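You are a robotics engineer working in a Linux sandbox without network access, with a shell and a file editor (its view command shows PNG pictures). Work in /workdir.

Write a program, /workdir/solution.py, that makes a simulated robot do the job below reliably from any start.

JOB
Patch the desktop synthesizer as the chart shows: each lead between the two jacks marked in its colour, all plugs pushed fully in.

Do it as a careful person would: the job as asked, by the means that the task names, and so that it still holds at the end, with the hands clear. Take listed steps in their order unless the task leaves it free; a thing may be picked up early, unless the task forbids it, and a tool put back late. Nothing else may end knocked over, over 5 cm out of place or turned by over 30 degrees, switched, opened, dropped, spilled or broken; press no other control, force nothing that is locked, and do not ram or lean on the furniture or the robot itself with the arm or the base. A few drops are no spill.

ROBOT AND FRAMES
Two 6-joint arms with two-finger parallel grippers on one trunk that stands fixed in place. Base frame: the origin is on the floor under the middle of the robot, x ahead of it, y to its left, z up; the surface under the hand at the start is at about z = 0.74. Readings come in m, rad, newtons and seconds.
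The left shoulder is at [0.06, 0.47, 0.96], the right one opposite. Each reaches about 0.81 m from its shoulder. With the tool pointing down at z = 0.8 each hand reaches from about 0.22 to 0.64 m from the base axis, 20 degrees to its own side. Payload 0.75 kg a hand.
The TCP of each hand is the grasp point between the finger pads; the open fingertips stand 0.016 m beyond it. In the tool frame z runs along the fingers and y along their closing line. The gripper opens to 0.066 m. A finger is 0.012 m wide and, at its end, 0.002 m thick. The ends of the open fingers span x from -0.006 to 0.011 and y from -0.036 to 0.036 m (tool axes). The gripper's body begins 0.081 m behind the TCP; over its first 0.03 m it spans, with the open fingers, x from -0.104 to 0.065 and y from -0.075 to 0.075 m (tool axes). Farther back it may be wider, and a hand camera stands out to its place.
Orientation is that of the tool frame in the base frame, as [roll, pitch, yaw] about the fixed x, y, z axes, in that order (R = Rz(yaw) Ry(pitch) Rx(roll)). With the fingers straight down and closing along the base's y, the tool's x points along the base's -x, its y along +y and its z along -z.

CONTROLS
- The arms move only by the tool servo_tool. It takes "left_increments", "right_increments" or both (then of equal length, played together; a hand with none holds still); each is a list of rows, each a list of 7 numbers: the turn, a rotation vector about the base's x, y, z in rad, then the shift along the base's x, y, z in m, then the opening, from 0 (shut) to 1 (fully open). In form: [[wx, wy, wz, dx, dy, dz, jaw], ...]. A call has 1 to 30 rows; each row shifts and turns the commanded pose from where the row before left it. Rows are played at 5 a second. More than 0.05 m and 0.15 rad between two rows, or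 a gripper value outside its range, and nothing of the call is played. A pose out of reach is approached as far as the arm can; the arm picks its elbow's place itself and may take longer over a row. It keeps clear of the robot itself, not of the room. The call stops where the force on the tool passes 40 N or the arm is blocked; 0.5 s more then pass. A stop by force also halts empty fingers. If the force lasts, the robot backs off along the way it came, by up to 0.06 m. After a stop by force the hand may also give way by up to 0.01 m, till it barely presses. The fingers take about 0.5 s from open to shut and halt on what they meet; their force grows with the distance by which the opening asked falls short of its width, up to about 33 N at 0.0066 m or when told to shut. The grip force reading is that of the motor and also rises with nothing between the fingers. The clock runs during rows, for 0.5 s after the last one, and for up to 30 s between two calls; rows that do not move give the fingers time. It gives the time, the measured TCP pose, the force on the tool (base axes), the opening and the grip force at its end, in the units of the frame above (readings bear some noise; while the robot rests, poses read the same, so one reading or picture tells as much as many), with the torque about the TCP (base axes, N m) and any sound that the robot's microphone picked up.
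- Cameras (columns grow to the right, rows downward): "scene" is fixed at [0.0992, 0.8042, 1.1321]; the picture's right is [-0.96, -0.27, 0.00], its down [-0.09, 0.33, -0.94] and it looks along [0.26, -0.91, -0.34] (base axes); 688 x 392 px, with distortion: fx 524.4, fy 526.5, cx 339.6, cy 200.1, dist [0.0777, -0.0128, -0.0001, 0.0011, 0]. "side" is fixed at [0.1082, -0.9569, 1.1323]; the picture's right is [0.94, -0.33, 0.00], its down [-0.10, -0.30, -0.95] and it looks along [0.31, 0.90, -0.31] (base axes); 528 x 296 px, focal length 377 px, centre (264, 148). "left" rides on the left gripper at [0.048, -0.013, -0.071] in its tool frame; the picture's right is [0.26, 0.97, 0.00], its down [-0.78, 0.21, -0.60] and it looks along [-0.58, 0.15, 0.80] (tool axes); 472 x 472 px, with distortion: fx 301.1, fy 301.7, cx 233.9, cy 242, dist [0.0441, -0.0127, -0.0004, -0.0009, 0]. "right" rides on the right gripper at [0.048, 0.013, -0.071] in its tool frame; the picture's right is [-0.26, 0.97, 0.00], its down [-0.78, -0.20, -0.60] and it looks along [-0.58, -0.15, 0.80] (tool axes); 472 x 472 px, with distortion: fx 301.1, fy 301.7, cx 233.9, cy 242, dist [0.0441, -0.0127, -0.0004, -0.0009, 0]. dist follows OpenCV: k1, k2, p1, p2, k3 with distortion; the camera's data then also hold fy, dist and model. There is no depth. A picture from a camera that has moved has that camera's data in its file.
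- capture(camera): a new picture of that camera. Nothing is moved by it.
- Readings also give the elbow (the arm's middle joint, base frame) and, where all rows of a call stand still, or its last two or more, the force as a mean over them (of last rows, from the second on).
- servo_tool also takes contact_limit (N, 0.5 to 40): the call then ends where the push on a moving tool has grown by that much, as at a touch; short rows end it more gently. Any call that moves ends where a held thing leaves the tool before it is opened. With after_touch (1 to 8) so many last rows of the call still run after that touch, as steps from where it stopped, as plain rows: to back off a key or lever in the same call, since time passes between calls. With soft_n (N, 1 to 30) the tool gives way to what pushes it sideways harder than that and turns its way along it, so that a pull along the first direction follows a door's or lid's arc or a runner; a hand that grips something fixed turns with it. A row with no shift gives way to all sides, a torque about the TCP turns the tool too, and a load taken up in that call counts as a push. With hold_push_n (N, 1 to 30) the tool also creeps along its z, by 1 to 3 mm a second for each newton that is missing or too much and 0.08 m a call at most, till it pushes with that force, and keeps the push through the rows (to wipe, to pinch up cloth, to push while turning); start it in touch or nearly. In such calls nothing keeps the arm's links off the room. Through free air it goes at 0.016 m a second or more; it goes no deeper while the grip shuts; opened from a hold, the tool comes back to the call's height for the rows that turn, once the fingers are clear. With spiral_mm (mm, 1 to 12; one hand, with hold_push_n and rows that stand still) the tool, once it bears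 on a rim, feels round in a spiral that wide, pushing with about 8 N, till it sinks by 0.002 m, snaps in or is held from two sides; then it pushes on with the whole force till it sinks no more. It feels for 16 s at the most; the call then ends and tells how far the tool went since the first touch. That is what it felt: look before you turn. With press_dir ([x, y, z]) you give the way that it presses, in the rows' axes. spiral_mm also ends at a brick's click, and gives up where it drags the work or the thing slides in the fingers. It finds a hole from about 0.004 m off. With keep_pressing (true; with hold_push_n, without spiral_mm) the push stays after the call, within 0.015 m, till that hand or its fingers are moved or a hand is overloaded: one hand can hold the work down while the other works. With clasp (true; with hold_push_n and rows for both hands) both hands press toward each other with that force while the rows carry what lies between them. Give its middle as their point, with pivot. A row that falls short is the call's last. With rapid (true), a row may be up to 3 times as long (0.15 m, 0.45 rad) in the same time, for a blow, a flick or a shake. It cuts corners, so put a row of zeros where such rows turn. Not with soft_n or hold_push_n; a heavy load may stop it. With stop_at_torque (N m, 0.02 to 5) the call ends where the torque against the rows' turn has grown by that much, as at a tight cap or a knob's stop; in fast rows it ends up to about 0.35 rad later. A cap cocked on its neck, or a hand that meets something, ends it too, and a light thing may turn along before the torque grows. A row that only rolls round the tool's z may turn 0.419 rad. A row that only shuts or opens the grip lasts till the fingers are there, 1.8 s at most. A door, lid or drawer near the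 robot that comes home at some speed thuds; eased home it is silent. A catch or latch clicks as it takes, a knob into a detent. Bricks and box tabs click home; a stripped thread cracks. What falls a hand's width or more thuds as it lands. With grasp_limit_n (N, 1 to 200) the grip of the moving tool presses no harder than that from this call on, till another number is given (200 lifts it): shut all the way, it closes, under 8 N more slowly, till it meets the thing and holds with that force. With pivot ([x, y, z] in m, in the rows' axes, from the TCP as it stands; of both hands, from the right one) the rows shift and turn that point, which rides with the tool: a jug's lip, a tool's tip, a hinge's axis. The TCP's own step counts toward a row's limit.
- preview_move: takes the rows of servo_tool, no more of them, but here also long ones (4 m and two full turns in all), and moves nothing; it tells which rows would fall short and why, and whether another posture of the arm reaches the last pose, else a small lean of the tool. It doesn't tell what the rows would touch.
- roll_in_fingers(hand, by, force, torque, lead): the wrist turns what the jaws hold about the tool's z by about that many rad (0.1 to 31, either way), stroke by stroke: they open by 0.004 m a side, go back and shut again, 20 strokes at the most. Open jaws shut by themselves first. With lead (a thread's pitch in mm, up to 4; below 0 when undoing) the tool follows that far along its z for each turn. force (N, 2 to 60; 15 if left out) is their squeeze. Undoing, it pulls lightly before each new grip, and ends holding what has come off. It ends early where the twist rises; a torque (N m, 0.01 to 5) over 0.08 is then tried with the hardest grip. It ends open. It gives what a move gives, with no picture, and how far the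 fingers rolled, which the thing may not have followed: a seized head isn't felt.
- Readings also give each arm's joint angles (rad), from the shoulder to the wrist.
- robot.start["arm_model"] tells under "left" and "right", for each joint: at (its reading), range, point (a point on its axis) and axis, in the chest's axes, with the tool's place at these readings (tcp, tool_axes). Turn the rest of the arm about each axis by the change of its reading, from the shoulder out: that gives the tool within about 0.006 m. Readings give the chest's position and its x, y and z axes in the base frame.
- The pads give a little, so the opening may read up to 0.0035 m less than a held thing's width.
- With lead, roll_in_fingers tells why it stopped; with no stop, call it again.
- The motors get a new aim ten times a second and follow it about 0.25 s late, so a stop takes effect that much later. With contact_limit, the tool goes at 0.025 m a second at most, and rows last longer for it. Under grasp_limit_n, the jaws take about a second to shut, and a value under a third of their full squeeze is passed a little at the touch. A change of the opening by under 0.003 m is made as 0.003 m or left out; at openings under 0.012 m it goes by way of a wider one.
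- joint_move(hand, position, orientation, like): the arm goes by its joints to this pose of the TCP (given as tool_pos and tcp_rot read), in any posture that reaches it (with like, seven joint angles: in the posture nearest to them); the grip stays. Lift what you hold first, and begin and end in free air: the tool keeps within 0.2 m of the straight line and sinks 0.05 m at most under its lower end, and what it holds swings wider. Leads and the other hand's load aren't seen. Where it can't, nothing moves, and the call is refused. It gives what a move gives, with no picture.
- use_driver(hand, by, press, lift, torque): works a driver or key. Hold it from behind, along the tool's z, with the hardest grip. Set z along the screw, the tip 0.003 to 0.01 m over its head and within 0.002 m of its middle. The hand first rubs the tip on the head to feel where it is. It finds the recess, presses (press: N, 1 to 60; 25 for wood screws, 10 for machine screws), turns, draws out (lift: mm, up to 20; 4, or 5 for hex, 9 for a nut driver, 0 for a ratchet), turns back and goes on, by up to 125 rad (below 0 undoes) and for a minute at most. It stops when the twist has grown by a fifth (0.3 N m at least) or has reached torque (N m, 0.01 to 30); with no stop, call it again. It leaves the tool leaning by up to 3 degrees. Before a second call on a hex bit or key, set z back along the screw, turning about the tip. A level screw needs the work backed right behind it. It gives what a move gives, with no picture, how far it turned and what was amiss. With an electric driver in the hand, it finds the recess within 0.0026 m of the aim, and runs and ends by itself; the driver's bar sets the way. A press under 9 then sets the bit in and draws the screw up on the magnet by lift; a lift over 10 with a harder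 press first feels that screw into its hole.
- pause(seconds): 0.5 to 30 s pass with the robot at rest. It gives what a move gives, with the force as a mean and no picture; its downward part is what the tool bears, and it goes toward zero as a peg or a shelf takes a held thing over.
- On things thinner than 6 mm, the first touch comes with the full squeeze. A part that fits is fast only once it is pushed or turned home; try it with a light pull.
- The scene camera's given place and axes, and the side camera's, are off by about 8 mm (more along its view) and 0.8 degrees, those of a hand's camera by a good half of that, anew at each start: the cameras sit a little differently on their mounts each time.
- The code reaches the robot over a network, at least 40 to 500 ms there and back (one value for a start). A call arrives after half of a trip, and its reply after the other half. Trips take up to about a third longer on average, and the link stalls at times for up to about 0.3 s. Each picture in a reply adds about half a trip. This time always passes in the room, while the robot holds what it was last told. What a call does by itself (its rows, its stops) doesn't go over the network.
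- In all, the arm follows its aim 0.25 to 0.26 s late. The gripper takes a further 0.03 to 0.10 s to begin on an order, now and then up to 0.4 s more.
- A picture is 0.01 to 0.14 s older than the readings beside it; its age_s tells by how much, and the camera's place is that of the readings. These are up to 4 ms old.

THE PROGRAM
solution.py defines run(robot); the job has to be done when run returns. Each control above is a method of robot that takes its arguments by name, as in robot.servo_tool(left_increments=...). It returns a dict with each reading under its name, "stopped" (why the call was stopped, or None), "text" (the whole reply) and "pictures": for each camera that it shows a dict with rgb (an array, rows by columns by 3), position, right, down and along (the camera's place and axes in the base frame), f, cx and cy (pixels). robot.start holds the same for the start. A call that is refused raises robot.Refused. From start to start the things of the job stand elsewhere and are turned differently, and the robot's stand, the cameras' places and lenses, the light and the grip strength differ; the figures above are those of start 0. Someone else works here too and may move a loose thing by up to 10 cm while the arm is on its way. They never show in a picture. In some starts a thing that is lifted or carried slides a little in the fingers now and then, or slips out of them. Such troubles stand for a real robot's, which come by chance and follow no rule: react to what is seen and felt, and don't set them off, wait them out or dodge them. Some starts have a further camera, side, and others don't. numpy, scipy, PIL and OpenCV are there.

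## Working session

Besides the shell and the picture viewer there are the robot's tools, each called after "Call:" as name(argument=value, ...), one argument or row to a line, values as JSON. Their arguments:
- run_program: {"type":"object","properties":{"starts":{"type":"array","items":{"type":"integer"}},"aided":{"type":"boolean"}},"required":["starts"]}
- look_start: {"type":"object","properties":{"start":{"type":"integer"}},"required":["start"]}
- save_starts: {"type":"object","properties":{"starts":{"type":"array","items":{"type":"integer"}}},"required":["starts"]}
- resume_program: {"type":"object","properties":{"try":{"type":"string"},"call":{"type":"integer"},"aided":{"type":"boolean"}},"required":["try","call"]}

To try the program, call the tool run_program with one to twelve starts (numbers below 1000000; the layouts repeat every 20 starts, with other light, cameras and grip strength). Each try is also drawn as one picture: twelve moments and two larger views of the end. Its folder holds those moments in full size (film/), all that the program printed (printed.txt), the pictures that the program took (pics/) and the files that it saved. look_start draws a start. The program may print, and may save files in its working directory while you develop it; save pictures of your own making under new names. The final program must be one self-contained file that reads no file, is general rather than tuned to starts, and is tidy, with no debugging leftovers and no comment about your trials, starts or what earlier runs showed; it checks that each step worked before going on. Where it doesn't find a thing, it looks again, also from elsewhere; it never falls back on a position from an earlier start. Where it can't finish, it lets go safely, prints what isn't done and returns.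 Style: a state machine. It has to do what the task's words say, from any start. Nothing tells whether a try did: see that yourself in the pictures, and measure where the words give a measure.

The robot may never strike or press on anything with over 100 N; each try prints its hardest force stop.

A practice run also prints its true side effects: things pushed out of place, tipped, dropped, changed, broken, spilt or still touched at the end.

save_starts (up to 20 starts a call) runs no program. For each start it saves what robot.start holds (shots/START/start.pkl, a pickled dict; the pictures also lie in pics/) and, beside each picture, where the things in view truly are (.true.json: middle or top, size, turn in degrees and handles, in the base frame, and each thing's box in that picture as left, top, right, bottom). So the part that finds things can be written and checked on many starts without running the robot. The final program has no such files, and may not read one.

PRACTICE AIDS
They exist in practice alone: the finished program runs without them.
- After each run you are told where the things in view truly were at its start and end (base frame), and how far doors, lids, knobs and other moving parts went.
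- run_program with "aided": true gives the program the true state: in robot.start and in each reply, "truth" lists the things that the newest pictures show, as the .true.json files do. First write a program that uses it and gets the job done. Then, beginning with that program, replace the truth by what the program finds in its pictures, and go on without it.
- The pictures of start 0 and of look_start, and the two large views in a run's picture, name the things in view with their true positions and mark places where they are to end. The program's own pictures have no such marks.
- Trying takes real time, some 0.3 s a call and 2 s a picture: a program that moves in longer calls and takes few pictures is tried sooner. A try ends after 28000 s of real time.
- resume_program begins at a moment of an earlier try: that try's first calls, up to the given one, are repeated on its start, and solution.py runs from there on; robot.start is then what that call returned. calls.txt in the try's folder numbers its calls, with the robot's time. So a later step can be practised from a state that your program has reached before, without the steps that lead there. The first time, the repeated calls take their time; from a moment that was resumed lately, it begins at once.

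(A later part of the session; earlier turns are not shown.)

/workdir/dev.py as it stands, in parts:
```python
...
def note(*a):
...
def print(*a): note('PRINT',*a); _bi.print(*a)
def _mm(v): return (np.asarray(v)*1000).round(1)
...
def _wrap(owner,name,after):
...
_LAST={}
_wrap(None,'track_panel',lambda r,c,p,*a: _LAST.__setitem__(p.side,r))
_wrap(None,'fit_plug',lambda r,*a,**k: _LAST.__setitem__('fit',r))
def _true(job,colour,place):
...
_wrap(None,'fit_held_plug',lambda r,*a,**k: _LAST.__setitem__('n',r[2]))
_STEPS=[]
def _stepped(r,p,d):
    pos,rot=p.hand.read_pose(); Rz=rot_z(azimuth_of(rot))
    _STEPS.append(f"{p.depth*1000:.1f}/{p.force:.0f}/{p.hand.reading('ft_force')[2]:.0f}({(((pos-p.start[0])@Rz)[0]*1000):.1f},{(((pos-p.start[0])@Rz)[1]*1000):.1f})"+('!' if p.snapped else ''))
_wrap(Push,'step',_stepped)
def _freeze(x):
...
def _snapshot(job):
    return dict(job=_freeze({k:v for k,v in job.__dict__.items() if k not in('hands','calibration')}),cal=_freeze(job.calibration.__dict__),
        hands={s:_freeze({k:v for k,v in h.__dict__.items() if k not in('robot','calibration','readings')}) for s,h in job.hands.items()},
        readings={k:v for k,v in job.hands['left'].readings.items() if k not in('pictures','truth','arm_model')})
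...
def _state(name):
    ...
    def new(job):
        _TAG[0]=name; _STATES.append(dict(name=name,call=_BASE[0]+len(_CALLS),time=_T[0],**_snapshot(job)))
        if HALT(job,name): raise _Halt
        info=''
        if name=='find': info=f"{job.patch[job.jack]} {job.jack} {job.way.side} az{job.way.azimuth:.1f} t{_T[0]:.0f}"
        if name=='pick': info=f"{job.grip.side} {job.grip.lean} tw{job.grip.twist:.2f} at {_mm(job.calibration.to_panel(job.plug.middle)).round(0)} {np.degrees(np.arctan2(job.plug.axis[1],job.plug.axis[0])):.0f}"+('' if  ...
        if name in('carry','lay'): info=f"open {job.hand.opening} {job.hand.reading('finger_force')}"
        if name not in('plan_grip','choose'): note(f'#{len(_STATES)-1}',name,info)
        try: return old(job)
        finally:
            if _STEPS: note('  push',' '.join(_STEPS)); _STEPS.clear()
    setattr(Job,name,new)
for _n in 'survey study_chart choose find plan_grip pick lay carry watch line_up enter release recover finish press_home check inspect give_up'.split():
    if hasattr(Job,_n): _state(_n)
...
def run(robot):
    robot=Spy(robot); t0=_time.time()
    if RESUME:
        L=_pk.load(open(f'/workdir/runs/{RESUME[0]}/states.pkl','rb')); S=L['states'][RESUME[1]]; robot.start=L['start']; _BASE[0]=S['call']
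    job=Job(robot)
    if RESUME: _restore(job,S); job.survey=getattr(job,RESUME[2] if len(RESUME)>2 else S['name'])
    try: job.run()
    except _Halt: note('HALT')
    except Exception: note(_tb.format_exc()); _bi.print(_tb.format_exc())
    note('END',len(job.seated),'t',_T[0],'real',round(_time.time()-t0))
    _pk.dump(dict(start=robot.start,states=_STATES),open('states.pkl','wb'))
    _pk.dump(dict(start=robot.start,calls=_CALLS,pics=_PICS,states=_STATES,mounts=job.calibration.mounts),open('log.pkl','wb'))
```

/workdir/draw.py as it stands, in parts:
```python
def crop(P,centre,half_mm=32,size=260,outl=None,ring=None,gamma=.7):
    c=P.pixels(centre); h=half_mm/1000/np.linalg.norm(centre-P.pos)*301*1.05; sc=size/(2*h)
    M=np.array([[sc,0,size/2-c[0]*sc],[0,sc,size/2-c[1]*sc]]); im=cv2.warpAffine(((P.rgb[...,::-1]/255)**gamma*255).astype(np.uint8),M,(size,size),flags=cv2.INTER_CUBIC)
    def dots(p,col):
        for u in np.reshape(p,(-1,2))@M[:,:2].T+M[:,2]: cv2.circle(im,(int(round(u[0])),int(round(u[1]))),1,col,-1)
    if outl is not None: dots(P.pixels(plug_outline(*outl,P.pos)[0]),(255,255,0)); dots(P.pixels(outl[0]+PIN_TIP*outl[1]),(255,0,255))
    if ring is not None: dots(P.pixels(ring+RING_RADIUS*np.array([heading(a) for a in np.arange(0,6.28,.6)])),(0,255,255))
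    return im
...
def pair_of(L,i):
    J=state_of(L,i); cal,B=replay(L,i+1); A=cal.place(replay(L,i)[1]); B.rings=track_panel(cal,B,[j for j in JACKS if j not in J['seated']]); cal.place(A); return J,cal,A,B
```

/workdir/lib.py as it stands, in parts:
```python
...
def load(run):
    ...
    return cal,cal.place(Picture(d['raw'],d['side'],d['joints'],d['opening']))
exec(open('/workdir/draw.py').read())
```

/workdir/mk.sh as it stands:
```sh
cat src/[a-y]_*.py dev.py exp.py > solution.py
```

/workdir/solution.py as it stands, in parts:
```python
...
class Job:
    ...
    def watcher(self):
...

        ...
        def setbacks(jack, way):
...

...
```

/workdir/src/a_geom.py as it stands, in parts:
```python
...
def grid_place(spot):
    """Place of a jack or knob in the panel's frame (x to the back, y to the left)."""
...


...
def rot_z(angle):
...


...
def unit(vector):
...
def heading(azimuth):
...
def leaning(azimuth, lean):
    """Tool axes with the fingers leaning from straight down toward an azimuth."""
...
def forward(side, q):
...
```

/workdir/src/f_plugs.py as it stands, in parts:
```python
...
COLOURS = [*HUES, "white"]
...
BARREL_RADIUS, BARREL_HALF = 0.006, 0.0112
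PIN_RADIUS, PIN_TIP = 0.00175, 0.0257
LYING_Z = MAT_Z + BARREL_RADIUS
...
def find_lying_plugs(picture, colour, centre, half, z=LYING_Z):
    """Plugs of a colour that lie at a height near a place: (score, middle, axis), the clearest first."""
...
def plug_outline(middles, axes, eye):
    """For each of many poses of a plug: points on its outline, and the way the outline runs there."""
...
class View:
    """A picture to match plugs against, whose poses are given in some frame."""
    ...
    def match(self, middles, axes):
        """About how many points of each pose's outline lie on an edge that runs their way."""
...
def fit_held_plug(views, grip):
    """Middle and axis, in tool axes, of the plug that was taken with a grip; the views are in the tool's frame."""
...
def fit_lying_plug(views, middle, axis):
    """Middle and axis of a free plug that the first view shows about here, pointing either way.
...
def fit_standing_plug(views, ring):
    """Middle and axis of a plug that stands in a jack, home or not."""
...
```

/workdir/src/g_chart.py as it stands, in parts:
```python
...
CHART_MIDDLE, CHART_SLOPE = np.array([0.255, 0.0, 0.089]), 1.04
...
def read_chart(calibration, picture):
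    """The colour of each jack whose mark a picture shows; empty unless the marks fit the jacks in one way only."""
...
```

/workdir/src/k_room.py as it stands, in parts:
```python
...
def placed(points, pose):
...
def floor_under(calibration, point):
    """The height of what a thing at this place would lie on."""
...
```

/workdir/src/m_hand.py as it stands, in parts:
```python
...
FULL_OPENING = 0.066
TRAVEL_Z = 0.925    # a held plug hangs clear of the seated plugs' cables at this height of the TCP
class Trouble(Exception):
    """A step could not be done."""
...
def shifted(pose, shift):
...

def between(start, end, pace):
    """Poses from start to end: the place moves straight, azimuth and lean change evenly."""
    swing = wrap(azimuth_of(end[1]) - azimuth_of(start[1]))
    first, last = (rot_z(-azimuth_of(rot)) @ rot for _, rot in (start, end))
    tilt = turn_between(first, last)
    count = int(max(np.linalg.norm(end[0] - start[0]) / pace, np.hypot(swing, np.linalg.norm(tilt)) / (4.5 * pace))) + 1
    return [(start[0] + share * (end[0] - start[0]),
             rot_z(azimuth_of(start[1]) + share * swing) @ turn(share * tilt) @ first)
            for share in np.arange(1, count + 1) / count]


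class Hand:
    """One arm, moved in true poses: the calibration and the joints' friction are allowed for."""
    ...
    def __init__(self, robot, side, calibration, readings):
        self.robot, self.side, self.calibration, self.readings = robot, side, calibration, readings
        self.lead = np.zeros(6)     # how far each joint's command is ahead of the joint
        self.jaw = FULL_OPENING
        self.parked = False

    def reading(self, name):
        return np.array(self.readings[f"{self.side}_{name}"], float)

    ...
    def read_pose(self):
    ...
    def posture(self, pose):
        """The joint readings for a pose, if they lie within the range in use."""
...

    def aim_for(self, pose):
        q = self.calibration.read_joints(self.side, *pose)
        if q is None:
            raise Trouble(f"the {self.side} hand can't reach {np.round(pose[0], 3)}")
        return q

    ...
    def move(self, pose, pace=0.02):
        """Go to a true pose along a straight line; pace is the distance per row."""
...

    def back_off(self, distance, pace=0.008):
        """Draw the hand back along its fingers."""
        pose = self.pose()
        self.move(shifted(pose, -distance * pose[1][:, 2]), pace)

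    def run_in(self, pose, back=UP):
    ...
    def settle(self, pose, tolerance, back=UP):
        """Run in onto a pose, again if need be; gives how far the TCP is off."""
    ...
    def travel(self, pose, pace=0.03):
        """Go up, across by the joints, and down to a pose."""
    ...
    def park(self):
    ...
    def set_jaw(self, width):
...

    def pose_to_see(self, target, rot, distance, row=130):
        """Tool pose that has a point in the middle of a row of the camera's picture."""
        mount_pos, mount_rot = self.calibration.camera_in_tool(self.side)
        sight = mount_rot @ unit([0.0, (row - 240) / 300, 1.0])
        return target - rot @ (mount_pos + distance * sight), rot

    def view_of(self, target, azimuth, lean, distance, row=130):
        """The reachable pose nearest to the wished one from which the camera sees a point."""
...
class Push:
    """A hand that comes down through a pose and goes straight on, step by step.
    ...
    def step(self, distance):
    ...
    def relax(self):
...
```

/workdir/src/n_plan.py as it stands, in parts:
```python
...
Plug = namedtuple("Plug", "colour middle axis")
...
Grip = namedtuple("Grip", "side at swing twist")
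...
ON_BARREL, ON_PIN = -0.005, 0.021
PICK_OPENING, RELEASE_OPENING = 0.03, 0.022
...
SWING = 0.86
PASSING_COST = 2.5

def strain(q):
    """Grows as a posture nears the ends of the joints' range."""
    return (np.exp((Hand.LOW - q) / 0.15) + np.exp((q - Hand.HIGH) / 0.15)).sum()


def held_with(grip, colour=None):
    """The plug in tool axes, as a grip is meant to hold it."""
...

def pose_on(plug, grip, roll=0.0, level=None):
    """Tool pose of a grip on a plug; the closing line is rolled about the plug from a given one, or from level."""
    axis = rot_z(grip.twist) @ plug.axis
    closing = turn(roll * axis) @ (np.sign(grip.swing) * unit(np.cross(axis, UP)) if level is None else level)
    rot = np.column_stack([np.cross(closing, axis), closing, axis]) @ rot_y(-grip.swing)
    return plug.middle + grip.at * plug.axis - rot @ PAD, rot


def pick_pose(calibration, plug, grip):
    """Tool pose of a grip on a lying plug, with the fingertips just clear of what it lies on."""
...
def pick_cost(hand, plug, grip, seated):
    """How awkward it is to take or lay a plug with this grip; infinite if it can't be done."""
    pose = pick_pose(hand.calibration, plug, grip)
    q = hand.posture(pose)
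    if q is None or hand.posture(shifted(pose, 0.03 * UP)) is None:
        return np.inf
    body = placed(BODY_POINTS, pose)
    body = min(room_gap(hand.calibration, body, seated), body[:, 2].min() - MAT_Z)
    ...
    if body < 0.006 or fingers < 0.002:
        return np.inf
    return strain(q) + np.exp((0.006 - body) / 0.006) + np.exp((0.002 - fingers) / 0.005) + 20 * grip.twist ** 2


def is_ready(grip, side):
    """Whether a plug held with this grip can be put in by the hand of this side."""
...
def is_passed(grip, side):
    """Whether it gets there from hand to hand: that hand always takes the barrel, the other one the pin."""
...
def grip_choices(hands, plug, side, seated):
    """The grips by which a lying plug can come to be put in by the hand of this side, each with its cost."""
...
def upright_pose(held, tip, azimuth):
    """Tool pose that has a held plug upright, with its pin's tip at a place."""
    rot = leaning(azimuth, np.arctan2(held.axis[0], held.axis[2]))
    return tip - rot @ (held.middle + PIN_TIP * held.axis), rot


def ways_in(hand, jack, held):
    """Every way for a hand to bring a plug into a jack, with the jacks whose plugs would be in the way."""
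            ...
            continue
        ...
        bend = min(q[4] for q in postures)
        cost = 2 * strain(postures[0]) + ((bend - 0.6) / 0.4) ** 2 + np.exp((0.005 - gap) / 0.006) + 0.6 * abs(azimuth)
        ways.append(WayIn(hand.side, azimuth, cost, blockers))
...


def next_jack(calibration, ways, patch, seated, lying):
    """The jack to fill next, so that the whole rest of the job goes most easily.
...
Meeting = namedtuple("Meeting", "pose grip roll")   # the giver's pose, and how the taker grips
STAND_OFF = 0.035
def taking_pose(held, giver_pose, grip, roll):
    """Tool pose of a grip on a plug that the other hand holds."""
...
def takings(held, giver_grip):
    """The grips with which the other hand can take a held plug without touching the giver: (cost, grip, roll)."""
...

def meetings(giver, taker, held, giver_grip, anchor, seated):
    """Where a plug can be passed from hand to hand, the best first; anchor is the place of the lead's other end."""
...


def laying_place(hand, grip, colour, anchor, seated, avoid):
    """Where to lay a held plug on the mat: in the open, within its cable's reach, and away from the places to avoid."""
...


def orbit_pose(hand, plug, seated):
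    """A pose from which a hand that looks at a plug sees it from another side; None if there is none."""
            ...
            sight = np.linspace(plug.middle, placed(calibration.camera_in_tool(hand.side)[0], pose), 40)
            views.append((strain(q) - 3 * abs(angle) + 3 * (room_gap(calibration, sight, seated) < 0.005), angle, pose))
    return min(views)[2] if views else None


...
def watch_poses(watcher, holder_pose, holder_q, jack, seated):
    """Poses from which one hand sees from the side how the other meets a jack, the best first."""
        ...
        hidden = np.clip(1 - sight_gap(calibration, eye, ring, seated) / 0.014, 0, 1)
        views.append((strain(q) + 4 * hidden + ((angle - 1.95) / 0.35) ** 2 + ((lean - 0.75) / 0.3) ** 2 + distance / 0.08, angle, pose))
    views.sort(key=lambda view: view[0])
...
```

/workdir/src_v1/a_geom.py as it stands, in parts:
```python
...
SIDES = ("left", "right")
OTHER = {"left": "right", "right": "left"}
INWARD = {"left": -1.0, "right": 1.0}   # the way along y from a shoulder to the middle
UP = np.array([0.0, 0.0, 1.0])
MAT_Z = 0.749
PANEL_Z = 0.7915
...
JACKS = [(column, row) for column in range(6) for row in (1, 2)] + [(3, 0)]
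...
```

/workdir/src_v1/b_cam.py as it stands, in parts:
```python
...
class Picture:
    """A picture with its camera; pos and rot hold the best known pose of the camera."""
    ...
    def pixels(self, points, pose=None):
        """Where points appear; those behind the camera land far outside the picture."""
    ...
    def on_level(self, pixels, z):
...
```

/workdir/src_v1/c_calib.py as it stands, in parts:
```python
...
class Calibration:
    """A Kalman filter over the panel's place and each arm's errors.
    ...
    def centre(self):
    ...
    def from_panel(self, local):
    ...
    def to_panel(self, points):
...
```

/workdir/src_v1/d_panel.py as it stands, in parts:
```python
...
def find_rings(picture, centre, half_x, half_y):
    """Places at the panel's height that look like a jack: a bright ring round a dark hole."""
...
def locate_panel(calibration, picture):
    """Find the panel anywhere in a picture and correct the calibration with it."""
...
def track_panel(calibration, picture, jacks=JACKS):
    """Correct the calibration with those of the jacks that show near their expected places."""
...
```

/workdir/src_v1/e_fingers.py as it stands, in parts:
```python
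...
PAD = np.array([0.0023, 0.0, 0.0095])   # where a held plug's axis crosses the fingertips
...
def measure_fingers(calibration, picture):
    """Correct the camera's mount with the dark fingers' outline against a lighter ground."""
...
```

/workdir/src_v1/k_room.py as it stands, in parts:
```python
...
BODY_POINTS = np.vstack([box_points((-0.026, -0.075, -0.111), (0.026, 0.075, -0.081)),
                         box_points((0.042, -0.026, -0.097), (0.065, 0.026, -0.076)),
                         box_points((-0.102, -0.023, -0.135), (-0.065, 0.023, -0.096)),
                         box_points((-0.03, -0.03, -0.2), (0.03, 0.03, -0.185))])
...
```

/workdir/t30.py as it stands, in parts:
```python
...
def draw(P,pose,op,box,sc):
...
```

```bash
cd /workdir; python3 - <<'E'
def sub(f,a,b,n=1):
    s=open(f).read(); assert s.count(a)>=1,(f,a); open(f,'w').write(s.replace(a,b) if n==0 else s.replace(a,b,n))
f='src/n_plan.py'
sub(f,'''def strain(q):
    """Grows as a posture nears the ends of the joints' range."""
    return (np.exp((Hand.LOW - q) / 0.15) + np.exp((q - Hand.HIGH) / 0.15)).sum()


''','')
sub(f,"return strain(q) + np.exp((0.006","return hand.strain(q) + np.exp((0.006")
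sub(f,"2 * strain(postures[0])","2 * hand.strain(postures[0])")
sub(f,"views.append((strain(q) - 3","views.append((hand.strain(q) - 3")
sub(f,"views.append((strain(q) + 4","views.append((watcher.strain(q) + 4")
s=open(f).read()
a=s.index('def meetings'); b=s.index('def laying_place')
s=s[:a]+'''def best_meeting(giver, taker, held, giver_grip, anchor):
    """Where to pass a plug from hand to hand, in the air before the synthesizer; anchor is the lead's other end."""

    def effort(hand, pose):
        q = hand.posture(pose)
        if q is None or placed(BODY_POINTS, pose)[:, 2].min() < TRAVEL_Z - 0.03:
            return np.inf
        return hand.strain(q) + 0.15 * np.abs(q - hand.joints)[3:].sum()

    offers = []
    for y, azimuth, lean, spin in itertools.product((-0.06, 0.0, 0.06), np.arange(0.3, 2.2, 0.45), np.arange(0.2, 1.3, 0.25),
                                                    np.arange(-np.pi, np.pi, np.pi / 8)):
        middle = np.array([max(giver.calibration.centre[0] - 0.11, 0.29), y, TRAVEL_Z + 0.01])
        rot = leaning(INWARD[giver.side] * azimuth, lean) @ rot_z(spin)
        pose = middle - rot @ held.middle, rot
        cable = 1 + rot @ held.axis @ unit(anchor - middle + 0.3 * UP) + np.exp((np.linalg.norm(anchor - middle) - 0.33) / 0.04)
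        offers.append((effort(giver, pose) + cable, pose))
    least, best, options = np.inf, None, takings(held, giver_grip)
    for offer, pose in sorted(offers, key=lambda entry: entry[0]):
        for cost, grip, roll in options:
            if offer + cost < least:
                taking = taking_pose(held, pose, grip, roll)
                cost += offer + (effort(taker, taking) + effort(taker, drawn_back(taking, 3 * STAND_OFF))) / 2
                if cost < least:
                    least, best = cost, Meeting(pose, grip, roll)
    if best is None:
        raise Trouble(f"there is no way to pass the {held.colour} plug to the {taker.side} hand")
    return best


'''+s[b:]
open(f,'w').write(s)
f='src/m_hand.py'
sub(f,'''def between(start''','''def drawn_back(pose, distance):
    return shifted(pose, -distance * pose[1][:, 2])


def between(start''')
sub(f,'''    def back_off(self, distance, pace=0.008):
        """Draw the hand back along its fingers."""
        pose = self.pose()
        self.move(shifted(pose, -distance * pose[1][:, 2]), pace)
''','''    def rise(self, distance):
        self.move(shifted(self.pose(), distance * UP), pace=0.008)

    def back_off(self, distance):
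        self.move(drawn_back(self.pose(), distance), pace=0.008)
''')
sub(f,'''        self.parked = False

    def reading''','''        self.parked = False
        self.setbacks = []          # postures in which something went wrong

    def reading''')
sub(f,'''    def aim_for(self, pose):''','''    def strain(self, q):
        """Grows as a posture nears the ends of the joints' range, or one in which something went wrong."""
        ends = (np.exp((self.LOW - q) / 0.15) + np.exp((q - self.HIGH) / 0.15)).sum()
        return ends + sum(np.exp(-((q - other) ** 2).sum() / 0.25 ** 2) for other in self.setbacks)

    def aim_for(self, pose):''')
sub(f,'''    def pose_to_see''','''    def holds(self, width):
        """Whether the fingers are shut on something about this wide; the pads give a little."""
        return self.jaw == 0 and 0.3 * width < self.opening < width + 0.0015

    def pose_to_see''')
E
cat > src/p_job.py <<'E'


# --------------------------------------------------------------------------
# The job
# --------------------------------------------------------------------------

HOVER = 0.003                           # height of the pin's tip over the jack while it is lined up
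HOME_DEPTH = PIN_TIP - 0.0123           # of the pin's tip under the panel
# Where to aim, ahead of the hand and to its left, when a pin that seems well aimed misses the hole.
NUDGES = [(0, 0, 0), (-0.001, 0, 0), (0.001, 0, 0), (0, 0.001, 0), (0, -0.001, 0)]
# Places round the synthesizer, in the panel's frame, where a plug is looked for.
SEARCH_PLACES = [(x, sign * y) for sign in (-1, 1)
                 for x, y in ((-0.12, 0.28), (-0.13, 0.09), (0.0, 0.27), (0.0, 0.08), (0.1, 0.28), (-0.05, 0.42), (0.1, 0.1))]
MOST_VISITS, MOST_FAILURES, MOST_INSPECTIONS = 10, 5, 4
TIME_ALLOWED = 7200


def mounts_of(readings):
    """Each hand camera's pose in its tool's frame, as the robot states it."""
    mounts = {}
    for side in SIDES:
        picture = Picture(readings["pictures"][side])
        rot = Rotation.from_euler("xyz", readings[f"{side}_tcp_rot"]).as_matrix()
        mounts[side] = rot.T @ (picture.pos - readings[f"{side}_tool_pos"]), rot.T @ picture.rot
    return mounts


class Job:
    """A state machine: each state is a method that does one step, checks it and gives the next state."""

    def __init__(self, robot):
        self.troubles = (Trouble, robot.Refused)
        self.readings = dict(robot.start)
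        self.calibration = Calibration(mounts_of(self.readings))
        self.hands = {side: Hand(robot, side, self.calibration, self.readings) for side in SIDES}
        self.patch = {}                                     # jack -> colour, from the chart
        self.seated = {}                                    # jack -> colour, once the plug is home
        self.lying = {colour: [] for colour in COLOURS}     # the free plugs, as last seen
        self.visits = Counter()                             # to each state, since a jack was last chosen
        self.failures = Counter()                           # at each jack
        self.inspections = 0
        self.jack = self.way = None                         # the task at hand
        self.plug = self.grip = self.meeting = None         # the plug to take, how, and where to pass it on
        self.held = None                                    # the plug in the fingers, in tool axes
        self.views = []                                     # what is seen of it since it last shifted
        self.watches = []                                   # poses left from which to watch it go in
        self.aim = self.push = None                         # where its tip is aimed, from the jack; its way down

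    def run(self):
        state = self.survey
        while state is not None:
            self.visits[state.__name__] += 1
            try:
                if self.visits[state.__name__] > MOST_VISITS:
                    raise Trouble(f"the step {state.__name__} gets no further")
                state = state()
            except self.troubles as trouble:
                print(f"Trouble: {trouble}")
                state = self.recover if self.visits["recover"] < 4 else self.let_go if not self.visits["let_go"] else None
        self.report()

    @property
    def hand(self):
        return self.hands[self.grip.side]

    @property
    def other(self):
        return self.hands[OTHER[self.grip.side]]

    @property
    def colour(self):
        return self.patch[self.jack]

    def alone(self, side):
        """The hand of this side, with the other one out of its way."""
        self.hands[OTHER[side]].park()
        return self.hands[side]

    def look(self, hand):
        picture = hand.look()
        track_panel(self.calibration, picture, [jack for jack in JACKS if jack not in self.seated])
        return picture

    def look_from(self, hand, local, azimuth, lean, distance, row=130):
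        """A picture of a place in the panel's frame; the azimuth counts toward the robot's middle."""
        hand.jaw = FULL_OPENING
        hand.travel(hand.view_of(self.calibration.from_panel(local), azimuth * INWARD[hand.side], lean, distance, row), pace=0.04)
        return self.look(hand)

    # ---- getting to know the place ----

    def survey(self):
        for side in SIDES:
            hand = self.alone(side)
            outward = -INWARD[side]
            for offset in ((0, 0), (0, 0.1), (0, -0.1), (0.08, 0), (-0.08, 0), (0.08, 0.18), (-0.08, 0.18), (0.08, -0.18), (-0.08, -0.18)):
                target = self.calibration.from_panel([offset[0], outward * (offset[1] + 0.02), 0])
                hand.travel(hand.view_of(target, -0.26 * outward, 0.1, 0.3, 150), pace=0.04)
                if len(locate_panel(self.calibration, hand.look())) >= 5:
                    break
            else:
                raise Trouble("the synthesizer was not found")
            self.look_from(hand, [0, 0.05 * outward, 0], -0.3, 0.55, 0.24, 100)
            self.look_from(hand, [-0.03, 0.15 * outward, 0], 0.0, -0.45, 0.2, 150)
            picture = self.look_from(hand, [-0.115, 0.28 * outward, LYING_Z - PANEL_Z], 0.0, -0.5, 0.2, 120)
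            measure_fingers(self.calibration, picture)
            for colour in COLOURS:
                self.lying[colour] = (self.plugs_in(picture, colour) or self.lying[colour])[:2]
        return self.study_chart

    def study_chart(self):
        nearer = "left" if self.calibration.centre[1] > 0 else "right"
        marks = {}
        for lean, distance, row in ((0.6, 0.38, 90), (0.5, 0.36, 75), (0.75, 0.38, 155), (0.8, 0.33, 110)):
            for side in (nearer, OTHER[nearer]):
                marks.update(read_chart(self.calibration, self.look_from(self.alone(side), CHART_MIDDLE, 0.1, lean, distance, row)))
                if Counter(marks.values()) == Counter(2 * COLOURS):
                    self.patch = marks
                    return self.choose
        raise Trouble("the chart could not be read")

    # ---- finding and taking a plug ----

    def ways_for(self, jack, side):
        return ways_in(self.hands[side], jack, held_with(Grip(side, ON_BARREL, SWING, 0.0)))

    def cost_of(self, way):
        return way.cost + sum(way.blockers[jack] for jack in self.seated if jack != self.jack)

    def choose(self):
        self.visits.clear()
        if self.readings["time"] > TIME_ALLOWED:
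            return self.finish
        fetching = {(colour, side): min((cost for plug in plugs for cost, _ in grip_choices(self.hands, plug, side, self.seated)),
                                        default=3 * PASSING_COST)
                    for colour, plugs in self.lying.items() for side in SIDES}
        ways = {jack: [way._replace(cost=way.cost + fetching[colour, side]) for side in SIDES for way in self.ways_for(jack, side)]
                for jack, colour in self.patch.items() if jack not in self.seated and self.failures[jack] < MOST_FAILURES}
        ways = {jack: ways[jack] for jack in ways if ways[jack]}
        if not ways:
            return self.inspect
        self.jack = next_jack(self.calibration, ways, self.patch, self.seated, self.lying)
        self.way = min(ways[self.jack], key=self.cost_of)
        return self.find

    def plugs_in(self, picture, colour):
        """The free plugs of a colour that a picture shows, the clearest first."""
        calibration = self.calibration
        near = picture.on_level([picture.centre - [0, 90]], LYING_Z)[0]
        standing = [calibration.jack(jack) + height * UP for jack in self.seated if self.seated[jack] == colour
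                    for height in (-0.01, 0.0, 0.01, 0.02)]
        found = []
        for floor in (MAT_Z, PANEL_Z):
            for score, middle, axis in find_lying_plugs(picture, colour, near, 0.2, floor + BARREL_RADIUS):
                sight = unit(middle - picture.pos)
                if (score > (0.78 if colour == "white" else 0.62) and floor_under(calibration, middle) == floor
                        and calibration.to_panel(middle)[0] < 0.15 and middle[0] > PLATFORM_HIGH[0]
                        and all(np.linalg.norm(np.cross(point - picture.pos, sight)) > 0.008 for point in standing)):
                    found.append((score, Plug(colour, middle, axis)))
        return [plug for _, plug in sorted(found, key=lambda entry: -entry[0])]

    def find(self):
        calibration = self.calibration
        known = [calibration.to_panel(plug.middle)[:2] for plug in self.lying[self.colour]]
        start = known[0] if known else grid_place(self.jack)[:2]
        for place in known + sorted(SEARCH_PLACES, key=lambda place: np.linalg.norm(start - place)):
            local = [*place, LYING_Z - PANEL_Z]
            y = calibration.from_panel(local)[1]
            hand = self.alone(self.way.side if abs(y) < 0.15 else "left" if y > 0 else "right")
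            picture = self.look_from(hand, local, 0.1, -0.3, 0.23, 130)
            plugs = self.plugs_in(picture, self.colour)[:3]
            if not plugs:
                continue
            pictures, pose = [picture], orbit_pose(hand, plugs[0], self.seated)
            if pose is not None:
                hand.move(pose, pace=0.03)
                pictures.append(self.look(hand))
            views = [View(calibration.place(picture)) for picture in pictures]
            plugs = [plug for plug in (self.fitted(views, plug) for plug in plugs) if plug is not None]
            if plugs:
                self.lying[self.colour] = plugs[:2]
                return self.plan_grip
        self.lying[self.colour] = []
        raise Trouble(f"no free {self.colour} plug was found")

    @staticmethod
    def fitted(views, plug):
        """A plug's pose by its outline in these views; None if the outline isn't there."""
        middles, axes = fit_lying_plug(views, plug.middle, plug.axis)
        return Plug(plug.colour, middles[0], axes[0]) if views[0].match(middles, axes)[0] > 20 else None

    def plan_grip(self):
        ring, options = self.calibration.jack(self.jack), []
        for side in SIDES:
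            way = min(self.ways_for(self.jack, side), key=self.cost_of, default=None)
            for plug in self.lying[self.colour] if way else []:
                options += [(self.cost_of(way) + cost + np.linalg.norm(plug.middle - ring) / 0.03, way, plug, grip)
                            for cost, grip in grip_choices(self.hands, plug, side, self.seated)]
        if not options:
            raise Trouble(f"the {self.colour} plug can't be gripped where it lies")
        _, self.way, self.plug, self.grip = min(options, key=lambda option: option[0])
        return self.pick

    def sight_plug(self, hand, plug):
        """Look again at a lying plug from close by; None if it is no longer there."""
        picture = hand.look()
        measure_fingers(self.calibration, picture)
        seen = [middle for _, middle, _ in find_lying_plugs(picture, plug.colour, plug.middle, 0.055, plug.middle[2])]
        middle = min(seen, key=lambda middle: np.linalg.norm(middle - plug.middle), default=plug.middle)
        if np.linalg.norm(middle - plug.middle) > 0.012:
            return None
        found = self.fitted([View(picture)], plug._replace(middle=middle))
        return found if found is not None and found.axis @ plug.axis > 0.95 else None

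    def pick(self):
        hand, calibration = self.alone(self.grip.side), self.calibration
        hand.jaw = PICK_OPENING
        hand.travel(shifted(pick_pose(calibration, self.plug, self.grip), 0.03 * UP))
        plug = self.sight_plug(hand, self.plug)
        if plug is None:
            return self.find
        pose = pick_pose(calibration, plug, self.grip)
        hand.settle(shifted(pose, 0.012 * UP), 0.004)
        off = hand.settle(pose, 0.0017)
        if np.linalg.norm(off) > 0.0045:
            raise Trouble(f"the fingers did not get round the {self.colour} plug")
        self.take(self.grip)
        self.lying[self.colour] = [other for other in self.lying[self.colour] if other is not self.plug]
        hand.rise(0.025)
        return self.next_with_plug()

    def take(self, grip):
        hand = self.hands[grip.side]
        hand.set_jaw(0.0)
        if not hand.holds(gripped_width(grip)):
            raise Trouble(f"the {self.colour} plug was missed")
        self.grip, self.held, self.views = grip, held_with(grip, self.colour), []

    def check_hold(self):
        if not self.hand.holds(gripped_width(self.grip)):
            raise Trouble(f"the {self.colour} plug slipped out")

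    def next_with_plug(self):
        self.check_hold()
        return self.carry if is_ready(self.grip, self.way.side) else self.offer if is_passed(self.grip, self.way.side) else self.lay

    def anchor(self):
        """The place of the other end of the lead at hand."""
        ends = [self.calibration.jack(jack) for jack in self.seated if self.seated[jack] == self.colour]
        return (ends + [plug.middle for plug in self.lying[self.colour]] + [self.plug.middle])[0]

    def lay(self):
        hand = self.alone(self.grip.side)
        grip = self.grip._replace(at=(PAD - self.held.middle) @ self.held.axis, swing=swing_of(self.held), twist=0.0)
        avoid = [self.plug.middle] + [plug.middle for plugs in self.lying.values() for plug in plugs]
        laid = laying_place(hand, grip, self.colour, self.anchor(), self.seated, avoid)
        pose = shifted(pick_pose(self.calibration, laid, grip), 0.002 * UP)
        hand.travel(shifted(pose, 0.025 * UP), pace=0.025)
        hand.settle(shifted(pose, 0.008 * UP), 0.004)
        hand.settle(pose, 0.01)
        hand.set_jaw(PICK_OPENING)
        self.held = None
        self.lying[self.colour] = [laid] + self.lying[self.colour][:1]
        hand.rise(0.025)
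        return self.choose if self.visits["recover"] else self.find

    # ---- passing it from hand to hand ----

    def offer(self):
        self.alone(self.grip.side)
        self.meeting = best_meeting(self.hand, self.other, self.held, self.grip, self.anchor())
        self.hand.travel(self.meeting.pose, pace=0.025)
        self.check_hold()
        return self.take_over

    def take_over(self):
        giver, taker, (_, grip, roll) = self.hand, self.other, self.meeting

        def target():
            return taking_pose(self.held, giver.pose(), grip, roll)

        taker.jaw = FULL_OPENING
        taker.travel(drawn_back(target(), 3 * STAND_OFF))
        taker.jaw = PICK_OPENING
        for distance in (1.6 * STAND_OFF, STAND_OFF):
            taker.move(drawn_back(target(), distance), pace=0.012)
            self.views = []
            if self.measure(own=False) < 20:
                raise Trouble(f"the {self.colour} plug was not seen in the {giver.side} hand")
        taker.jaw, pose = RELEASE_OPENING, target()
        taker.settle(drawn_back(pose, 0.016), 0.003, -pose[1][:, 2])
        if np.linalg.norm(taker.settle(pose, 0.0017, -pose[1][:, 2])) > 0.004:
            raise Trouble(f"the {taker.side} hand did not get round the {self.colour} plug")
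        self.take(grip)
        giver.set_jaw(RELEASE_OPENING)
        giver.back_off(2 * STAND_OFF)
        giver.park()
        return self.next_with_plug()

    # ---- putting it in ----

    def over_jack(self, offset):
        return upright_pose(self.held, self.calibration.jack(self.jack) + offset, self.way.azimuth)

    def tip(self):
        """The place of the held plug's tip, from the jack."""
        return placed(self.held.middle + PIN_TIP * self.held.axis, self.hand.pose()) - self.calibration.jack(self.jack)

    def measure(self, own=True):
        """Look at the held plug and find how it sits in the fingers; gives how clearly the other hand sees it."""
        holder, other = self.look(self.hand), self.look(self.other)
        frame = self.calibration.place(holder).tool_pos, holder.tool_rot
        views = [View(holder, frame)] * own + [View(other, frame, holder)]
        fit = fit_held_plug(views, self.grip)
        scores = [view.match(*fit)[0] for view in views]
        if min(scores) < 17:
            return 0.0
        if self.views:
            lasting = fit_held_plug(self.views + views, self.grip)
            if sum(view.match(*lasting)[0] for view in views) > sum(scores) - 10:
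                fit, views = lasting, self.views[-4:] + views
        self.views, self.held = views, Plug(self.colour, fit[0][0], fit[1][0])
        return scores[-1]

    def carry(self):
        ways = ways_in(self.hand, self.jack, self.held)
        if not ways:
            return self.offer
        self.way = min(ways, key=self.cost_of)
        self.alone(self.grip.side).travel(self.over_jack(0.022 * UP), pace=0.025)
        self.check_hold()
        low = self.over_jack(np.zeros(3))
        self.watches = watch_poses(self.other, low, self.hand.aim_for(low), self.jack, self.seated)[:4]
        self.aim = np.zeros(3)
        return self.watch

    def watch(self):
        while self.watches:
            self.other.jaw = FULL_OPENING
            self.other.travel(self.watches.pop(0), pace=0.035)
            self.check_hold()
            if self.measure() > 26:
                return self.line_up
        if not self.views:
            raise Trouble(f"the {self.colour} plug could not be seen over its jack")
        return self.line_up

    def line_up(self):
        ways = ways_in(self.hand, self.jack, self.held)
        kept = [self.cost_of(way) for way in ways if way.azimuth == self.way.azimuth]
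        if not kept or kept[0] > min(map(self.cost_of, ways)) + 1.5:
            self.hand.rise(0.015)
            return self.carry
        if self.tip()[2] > 3 * HOVER:
            self.hand.settle(self.over_jack(3 * HOVER * UP), 0.01)
        pose = self.over_jack(self.aim + HOVER * UP)
        self.hand.settle(pose, 0.0012)
        self.check_hold()
        if not self.measure() and self.watches:
            return self.watch
        steady = np.linalg.norm(self.over_jack(self.aim + HOVER * UP)[0] - pose[0]) < 0.003
        return self.land if steady else self.line_up

    def land(self):
        self.push = push = Push(self.hand, self.over_jack(self.aim), self.held.middle)
        while push.force < 5.5 and push.depth < 0.005:
            push.step(0.0025)
        self.measure()
        tip = self.tip()
        if tip[2] < -0.003 and np.linalg.norm(tip[:2]) < 0.0025:
            return self.press
        if np.linalg.norm(tip[:2]) > 0.001:
            self.aim = np.clip(self.aim - 0.6 * tip * [1, 1, 0], -0.003, 0.003)
        else:
            self.aim = self.aim + rot_z(self.way.azimuth) @ NUDGES[self.visits["land"] % len(NUDGES)]
        push.relax()
        self.check_hold()
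        if self.visits["land"] % 3:
            return self.land
        self.hand.rise(0.008)
        return self.watch

    def press(self):
        push = self.push
        while not push.snapped and push.force < 30 and push.depth < HOME_DEPTH + 0.008:
            push.step(0.004)
        push.relax()
        if push.snapped or (self.measure() and self.tip()[2] < 0.001 - HOME_DEPTH):
            return self.release
        if self.visits["press"] >= 3:
            raise Trouble(f"the {self.colour} plug did not go home")
        self.hand.rise(0.02)
        self.views = []
        return self.line_up

    def release(self):
        hand, self.held = self.hand, None
        self.seated[self.jack] = self.colour
        hand.set_jaw(RELEASE_OPENING)
        hand.back_off(0.025)
        pictures = [self.look(hand), self.look(self.other)]
        self.other.park()
        return self.choose if self.is_home(pictures, self.jack) else self.take_again

    # ---- checking ----

    def standing(self, pictures, jack):
        """How far a jack's plug stands out beyond home, and how clearly each picture shows it."""
        views = [View(self.calibration.place(picture)) for picture in pictures]
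        middles, axes = fit_standing_plug(views, self.calibration.jack(jack))
        return middles[0, 2] - PIN_TIP - (PANEL_Z - HOME_DEPTH), [view.match(middles, axes)[0] for view in views]

    def is_home(self, pictures, jack):
        out, scores = self.standing(pictures, jack)
        self.plug = Plug(self.patch[jack], self.calibration.jack(jack) + (PIN_TIP - HOME_DEPTH + out) * UP, -UP)
        return out < 0.0025 or sorted(scores)[-2] < 22

    def take_again(self):
        """Grip a plug that stands in its jack without being home, to press it in."""
        del self.seated[self.jack]
        self.grip = Grip(self.way.side, ON_BARREL, SWING, 0.0)
        hand, self.held = self.alone(self.way.side), None
        pose = upright_pose(held_with(self.grip), self.plug.middle - PIN_TIP * UP, self.way.azimuth)
        hand.jaw = RELEASE_OPENING
        hand.move(drawn_back(pose, 0.02), pace=0.008)
        hand.settle(pose, 0.002, -pose[1][:, 2])
        self.take(self.grip)
        hand.rise(0.03)
        return self.carry

    def inspect(self):
        self.inspections += 1
        if self.inspections > MOST_INSPECTIONS:
            return self.finish
        pictures = []
        for side in SIDES:
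            hand, outward = self.alone(side), -INWARD[side]
            pictures += [self.look_from(hand, [0, outward * y, 0], azimuth, lean, 0.27, 110)
                         for y, azimuth, lean in ((0.02, 0.5, 0.3), (0.07, 0.0, -0.2))]
        rings = np.vstack([find_rings(picture, self.calibration.centre, 0.08, 0.17) for picture in pictures])
        empty = [jack for jack in self.seated if (np.linalg.norm(rings - self.calibration.jack(jack), axis=1) < 0.004).sum() >= 2]
        for jack in empty:
            del self.seated[jack]
        return self.choose if empty else self.finish

    # ---- ending ----

    def recover(self):
        """Get clear of whatever went wrong, and put down what is held."""
        if not self.patch:
            return self.survey
        if self.visits["recover"] == 1:
            self.failures[self.jack] += 1
        if self.held is not None and not self.hand.holds(gripped_width(self.grip)):
            self.held = None
        busy = [hand for hand in self.hands.values() if not hand.parked]
        for hand in busy:
            hand.setbacks.append(hand.joints)
        for hand in busy:
            if self.held is None or hand is not self.hand:
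                hand.set_jaw(max(hand.jaw, RELEASE_OPENING))
                hand.back_off(0.03)
        if self.held is None:
            return self.choose
        self.hand.rise(0.03)
        return self.lay

    def let_go(self):
        for hand in self.hands.values():
            hand.set_jaw(PICK_OPENING)
        self.held = None
        return self.finish

    def finish(self):
        for hand in self.hands.values():
            hand.park()
        return None

    def report(self):
        if not self.patch:
            print("Not done: no lead is patched, as the panel or the chart could not be made out.")
        for (column, row), colour in self.patch.items():
            if (column, row) not in self.seated:
                print(f"Not done: no {colour} plug is in the jack of column {column + 1}, row {row + 1}.")


def run(robot):
    Job(robot).run()
E
python3 - <<'E'
def sub(f,a,b,n=1):
    s=open(f).read(); assert s.count(a)>=1,(f,a); open(f,'w').write(s.replace(a,b) if n==0 else s.replace(a,b,n))
f='/workdir/src/n_plan.py'
sub(f,'''def pose_on(''','''def swing_of(held):
    return np.arctan2(held.axis[0], held.axis[2])


def gripped_width(grip):
    return 2 * (PIN_RADIUS if grip.at == ON_PIN else BARREL_RADIUS)


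def pose_on(''')
sub(f,"leaning(azimuth, np.arctan2(held.axis[0], held.axis[2]))","leaning(azimuth, swing_of(held))")
s=open('/workdir/dev.py').read()
a=s.index("_wrap(None,'fit_plug'"); b=s.index("_STEPS=[]")
s=s[:a]+'''def _truth(job,colour,place):
    T=[t for t in (job.hands['left'].robot.truth or []) if t['name']==colour+' patch plug']
    return min(T,key=lambda t:np.linalg.norm(np.array(t['centre'])-place)) if T else None
def _true(job,colour,place):
    t=_truth(job,colour,place); return '' if t is None else f"T{t['centre']} {t.get('tilt','')}"
_FITS=[]
_wrap(None,'fit_held_plug',lambda r,V,g: _FITS.append([int(v.match(*r)[0]) for v in V[-2:]]))
def _measured(r,job,own=True):
    s=job.grip.side; rings=''.join(f"{len(_LAST[k])}{'+' if job.jack in _LAST[k] else '-'}" for k in (s,OTHER[s])); Rz=rot_z(job.way.azimuth); h=job.held; pose=job.hand.pose()
    t=_truth(job,h.colour,placed(h.middle,pose)); w=pose[1]@h.axis
    note('  meas',rings,_FITS,len(job.views),*(('tip',_mm(job.tip()@Rz),'tilt',np.degrees(w@Rz)[:2].round(1)) if own else ()),'held',round(np.degrees(swing_of(h)),1),_mm([(PAD-h.middle)@h.axis,(h.middle-PAD)@np.cross([0,1,0],h.axis),h.middle[1]]),'' if t is None else f"T{t.get('tilt')}/{np.degrees(np.arccos(-w[2])):.0f}"); _FITS.clear()
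_wrap(Job,'measure',_measured)
def _desc(c,p): return f"{_mm(c.to_panel(p.middle)).round(0)} yaw{np.degrees(np.arctan2(p.axis[1],p.axis[0])):.0f} dip{np.degrees(np.arcsin(-p.axis[2])):.0f}"
def _lying(r,V,m,a):
    job=_JOB[0]; t=_truth(job,job.colour,r[0][0])
    note('  lying',[int(v.match(*r)[0]) for v in V],_desc(job.calibration,Plug('',r[0][0],r[1][0])),'moved',_mm(r[0][0]-m),'' if t is None else f"err{_mm(r[0][0]+0.0025*r[1][0]*0-t['centre']).round(0)} Tdip{90-t.get('tilt',90)}")
_wrap(None,'fit_lying_plug',_lying)
_wrap(Job,'standing',lambda r,job,p,j: note('  standing',j,_mm(r[0]),np.int32(r[1]),_true(job,job.patch[j],job.calibration.jack(j))))
_wrap(None,'read_chart',lambda r,*a: note('  chart',len(r)))
_RES=[]
def _followed(r,h,aims,learn=1.0):
    if len(aims)==5 and np.allclose(aims[0],aims[1]): _RES.append(str(_mm(h.read_pose()[0]-forward(h.side,aims[-1])[0])))
_wrap(Hand,'follow',_followed)
_wrap(Hand,'settle',lambda r,*a: (note('  settle',*_RES),_RES.clear()))
_wrap(Hand,'set_jaw',lambda r,h,w: w==0 and note('  shut',h.side,h.opening,h.reading('ft_force')))
_wrap(None,'best_meeting',lambda m,G,T,held,*a: note('  meeting axis',(m.pose[1]@held.axis).round(2),m.grip.swing,round(np.degrees(m.roll)),G.posture(m.pose).round(1),T.posture(taking_pose(held,m.pose,m.grip,m.roll)).round(1)))
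_wrap(None,'laying_place',lambda p,h,*a: note('  lay at',_desc(h.calibration,p)))
'''+s[b:]
s=s.replace("_wrap(Push,'step',_stepped)","_wrap(Push,'take_stock',_stepped)")
s=s.replace("""f"{p.depth*1000:.1f}/{p.force:.0f}/{p.hand.reading('ft_force')[2]:.0f}(""","""f"{p.depth*1000:.1f}/{p.force:.0f}(""")
s=s.replace("if k not in('hands','calibration')})","if k not in('hands','calibration','troubles','readings','views','push')})")
a=s.index("        if name=='pick'"); b=s.index("        if name not in('plan_grip'")
s=s[:a]+'''        if name=='pick': info=f"{job.grip.side} at{job.grip.at} sw{job.grip.swing} tw{job.grip.twist} for {job.way.side} az{job.way.azimuth:.1f}"
        if name in('watch','line_up'): info=f"az{job.way.azimuth:.1f}"
'''+s[b:]
s=s.replace("'survey study_chart choose find plan_grip pick lay carry watch line_up enter release recover finish press_home check inspect give_up'","'survey study_chart choose find plan_grip pick lay offer take_over carry watch line_up land press release take_again inspect recover let_go finish'")
s=s.replace("    job=Job(robot)\n","    job=_JOB[0]=Job(robot)\n")
open('/workdir/dev.py','w').write(s)
s=open('/workdir/draw.py').read()
s=s.replace("dots(P.pixels(plug_outline(*outl,P.pos)[0]))","XX").replace("plug_outline(*outl,P.pos)[0]","plug_outline(outl[0][None],outl[1][None],P.pos)[0][0]").replace("B.rings=track_panel","track_panel")
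open('/workdir/draw.py','w').write(s)
E
cat > t29.py <<'E'
from lib import *
import time,sys,io,contextlib
class FakeRobot:
    class Refused(Exception): pass
    start=pickle.load(open('shots/0/start.pkl','rb'))
def world(cx,cy):
    job=Job(FakeRobot); cal=job.calibration; cal.x[:2]=cx,cy
    job.patch={j:c for c,js in dict(red=[(0,1),(1,1)],yellow=[(0,2),(4,1)],blue=[(1,2),(3,0)],green=[(2,1),(3,1)],white=[(3,2),(5,1)],orange=[(4,2),(5,2)]).items() for j in js}
    job.lying={c:[Plug(c,cal.from_panel([-0.118,np.sign(y)*(abs(y)+d),LYING_Z-PANEL_Z]),heading(np.pi)) for d in(0,.035)] for c,y in dict(white=.1925,red=.2625,green=.3325,yellow=-.1925,orange=-.2625,blue=-.3325).items()}
    return job
if __name__=='__main__':
  for cx,cy in eval(sys.argv[1]):
    job=world(cx,cy); print('==',cx,cy); t=time.time()
    while job.choose()==job.find:
        try: job.plan_grip()
        except Trouble as e: print(e); job.failures[job.jack]=9; continue
        way,jack,g=job.way,job.jack,job.grip; h=job.hands[way.side]; job.lying[job.colour]=[p for p in job.lying[job.colour] if p is not job.plug]
        pose=upright_pose(held_with(Grip('',ON_BARREL,SWING,0)),job.calibration.jack(jack),way.azimuth); W=watch_poses(job.hands[OTHER[way.side]],pose,h.posture(pose),jack,job.seated)
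        print(f'{job.colour[:2]}{jack[0]}{jack[1]} {way.side[0]} az{way.azimuth:.1f} c{way.cost:.1f}+{job.cost_of(way)-way.cost:.1f} w{len(W)}',('' if g.twist==0 else f'tw{g.twist}') if is_ready(g,way.side) else f'[{g.side[0]} {g.at} {g.swing}]',end=' | ')
        job.seated[jack]=job.colour
    print(len(job.seated),round(time.time()-t))
E
python3 t29.py "((.35,-.075),(.458,-.13),(.454,-.035),(.505,-.086),(.461,.03),(.399,.023))"
```

```text
== 0.35 -0.075
wh51 l az-1.0 c3.3+0.0 w7  | wh32 l az-0.5 c0.8+0.0 w7 [l -0.005 1.25] | gr31 l az-1.7 c2.0+0.1 w7  | gr21 l az-0.4 c0.5+0.0 w6  | re11 l az-0.3 c0.4+0.0 w6  | re01 l az-0.2 c0.4+0.0 w7  | ye41 r az0.1 c0.4+0.1 w5  | ye02 r az0.5 c0.7+0.0 w7 [r -0.005 1.25] | or52 r az-0.0 c0.9+0.0 w5  | or42 r az-0.0 c0.7+0.0 w6  | bl30 r az1.8 c2.3+0.8 w4  | bl12 r az0.4 c0.6+0.0 w7  | 12 12
== 0.458 -0.13
re11 l az-0.3 c0.8+0.0 w7  | re01 l az-0.2 c0.5+0.0 w6  | ye41 r az-0.0 c0.3+0.0 w3  | ye02 l az-0.2 c0.4+0.0 w7 [r 0.021 1.57] | bl30 r az-0.1 c0.3+0.0 w3  | bl12 r az0.1 c0.3+0.0 w6  | gr21 r az0.1 c0.3+0.0 w4 [l 0.021 1.85] | gr31 r az-0.0 c0.2+0.0 w4 [l 0.021 1.85] | wh32 r az-0.0 c0.2+0.0 w5 [l 0.021 1.85] | wh51 r az-0.1 c0.4+0.0 w3 [l 0.021 1.85] | or52 r az-0.1 c0.5+0.0 w3  | or42 r az-0.0 c0.3+0.0 w4  | 12 10
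== 0.454 -0.035
re01 l az0.0 c0.3+0.0 w5  | re11 l az-0.1 c0.4+0.0 w5  | ye41 r az-0.0 c0.2+0.0 w4  | ye02 l az-0.1 c0.3+0.0 w5 [r 0.021 1.85] | bl30 r az-0.0 c0.4+0.2 w4  | bl12 r az0.3 c0.6+0.0 w7  | gr31 l az-0.3 c0.9+0.1 w6  | gr21 l az0.0 c1.1+0.2 w5  | wh32 l az-0.4 c0.7+0.0 w7  | wh51 r az-0.0 c0.2+0.0 w4 [l 0.021 1.85] | or52 r az-0.0 c0.2+0.0 w5  | or42 r az-0.0 c0.3+0.0 w5  | 12 12
== 0.505 -0.086
re01 l az-0.1 c0.4+0.0 w4  | re11 l az-0.2 c0.7+0.0 w5  | ye41 r az-0.0 c0.2+0.0 w4  | ye02 l az-0.1 c0.4+0.0 w5 [r 0.021 1.57] | bl30 r az-0.1 c0.5+0.0 w2  | bl12 r az0.2 c0.5+0.0 w6  | gr21 r az0.1 c0.4+0.0 w4 [l 0.021 1.85] | gr31 r az-0.0 c0.2+0.0 w3 [l 0.021 1.57] | wh32 r az-0.0 c0.2+0.0 w4 [l 0.021 1.85] | wh51 r az-0.1 c0.3+0.0 w2 [l 0.021 1.85] | or52 r az-0.1 c0.3+0.0 w3  | or42 r az-0.0 c0.2+0.0 w4  | 12 10
== 0.461 0.03
re01 l az0.0 c0.2+0.0 w4  | re11 l az0.0 c0.2+0.0 w4  | bl30 r az0.2 c0.7+0.0 w5  | bl12 r az0.5 c1.1+0.0 w7  | gr21 l az0.0 c0.4+0.2 w4  | gr31 l az-0.2 c0.5+0.0 w6  | wh51 l az-0.5 c1.5+0.0 w7  | wh32 r az0.2 c0.5+0.0 w7 [l 0.021 1.85] | ye41 r az0.1 c0.3+0.1 w5  | ye02 l az0.0 c0.2+0.0 w4 [r 0.021 1.85] | or52 r az0.1 c0.3+0.0 w5  | or42 r az0.1 c0.3+0.0 w5  | 12 13
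== 0.399 0.023
re01 l az0.0 c0.3+0.0 w4  | re11 l az-0.1 c0.3+0.0 w5  | ye41 r az0.2 c0.3+0.0 w6  | ye02 l az0.0 c0.4+0.0 w5 [r 0.021 1.57] | bl30 r az-0.0 c0.9+0.2 w5  | bl12 r az0.5 c0.8+0.0 w7  | gr21 l az0.0 c0.5+0.2 w5  | gr31 l az-0.2 c0.5+0.1 w7  | wh51 l az-0.5 c1.0+0.1 w7  | wh32 r az0.3 c0.4+0.0 w7 [l 0.021 1.57] | or52 r az0.1 c0.3+0.0 w6  | or42 r az0.2 c0.4+0.0 w7  | 12 13
```

```bash
cd /workdir; cat > exp.py <<'E'
def HALT(job,name):
    if name=='choose':
        keep='white' if job.calibration.centre[0]>.4 else 'yellow'
        for j,c in job.patch.items():
            if c!=keep: job.failures[j]=9
    return name=='inspect' or (name=='recover' and sum(v for v in job.failures.values() if v<9)>=2)
E
sh mk.sh; python3 -c "import ast;ast.parse(open('solution.py').read())"
```

```text
(no output)
```

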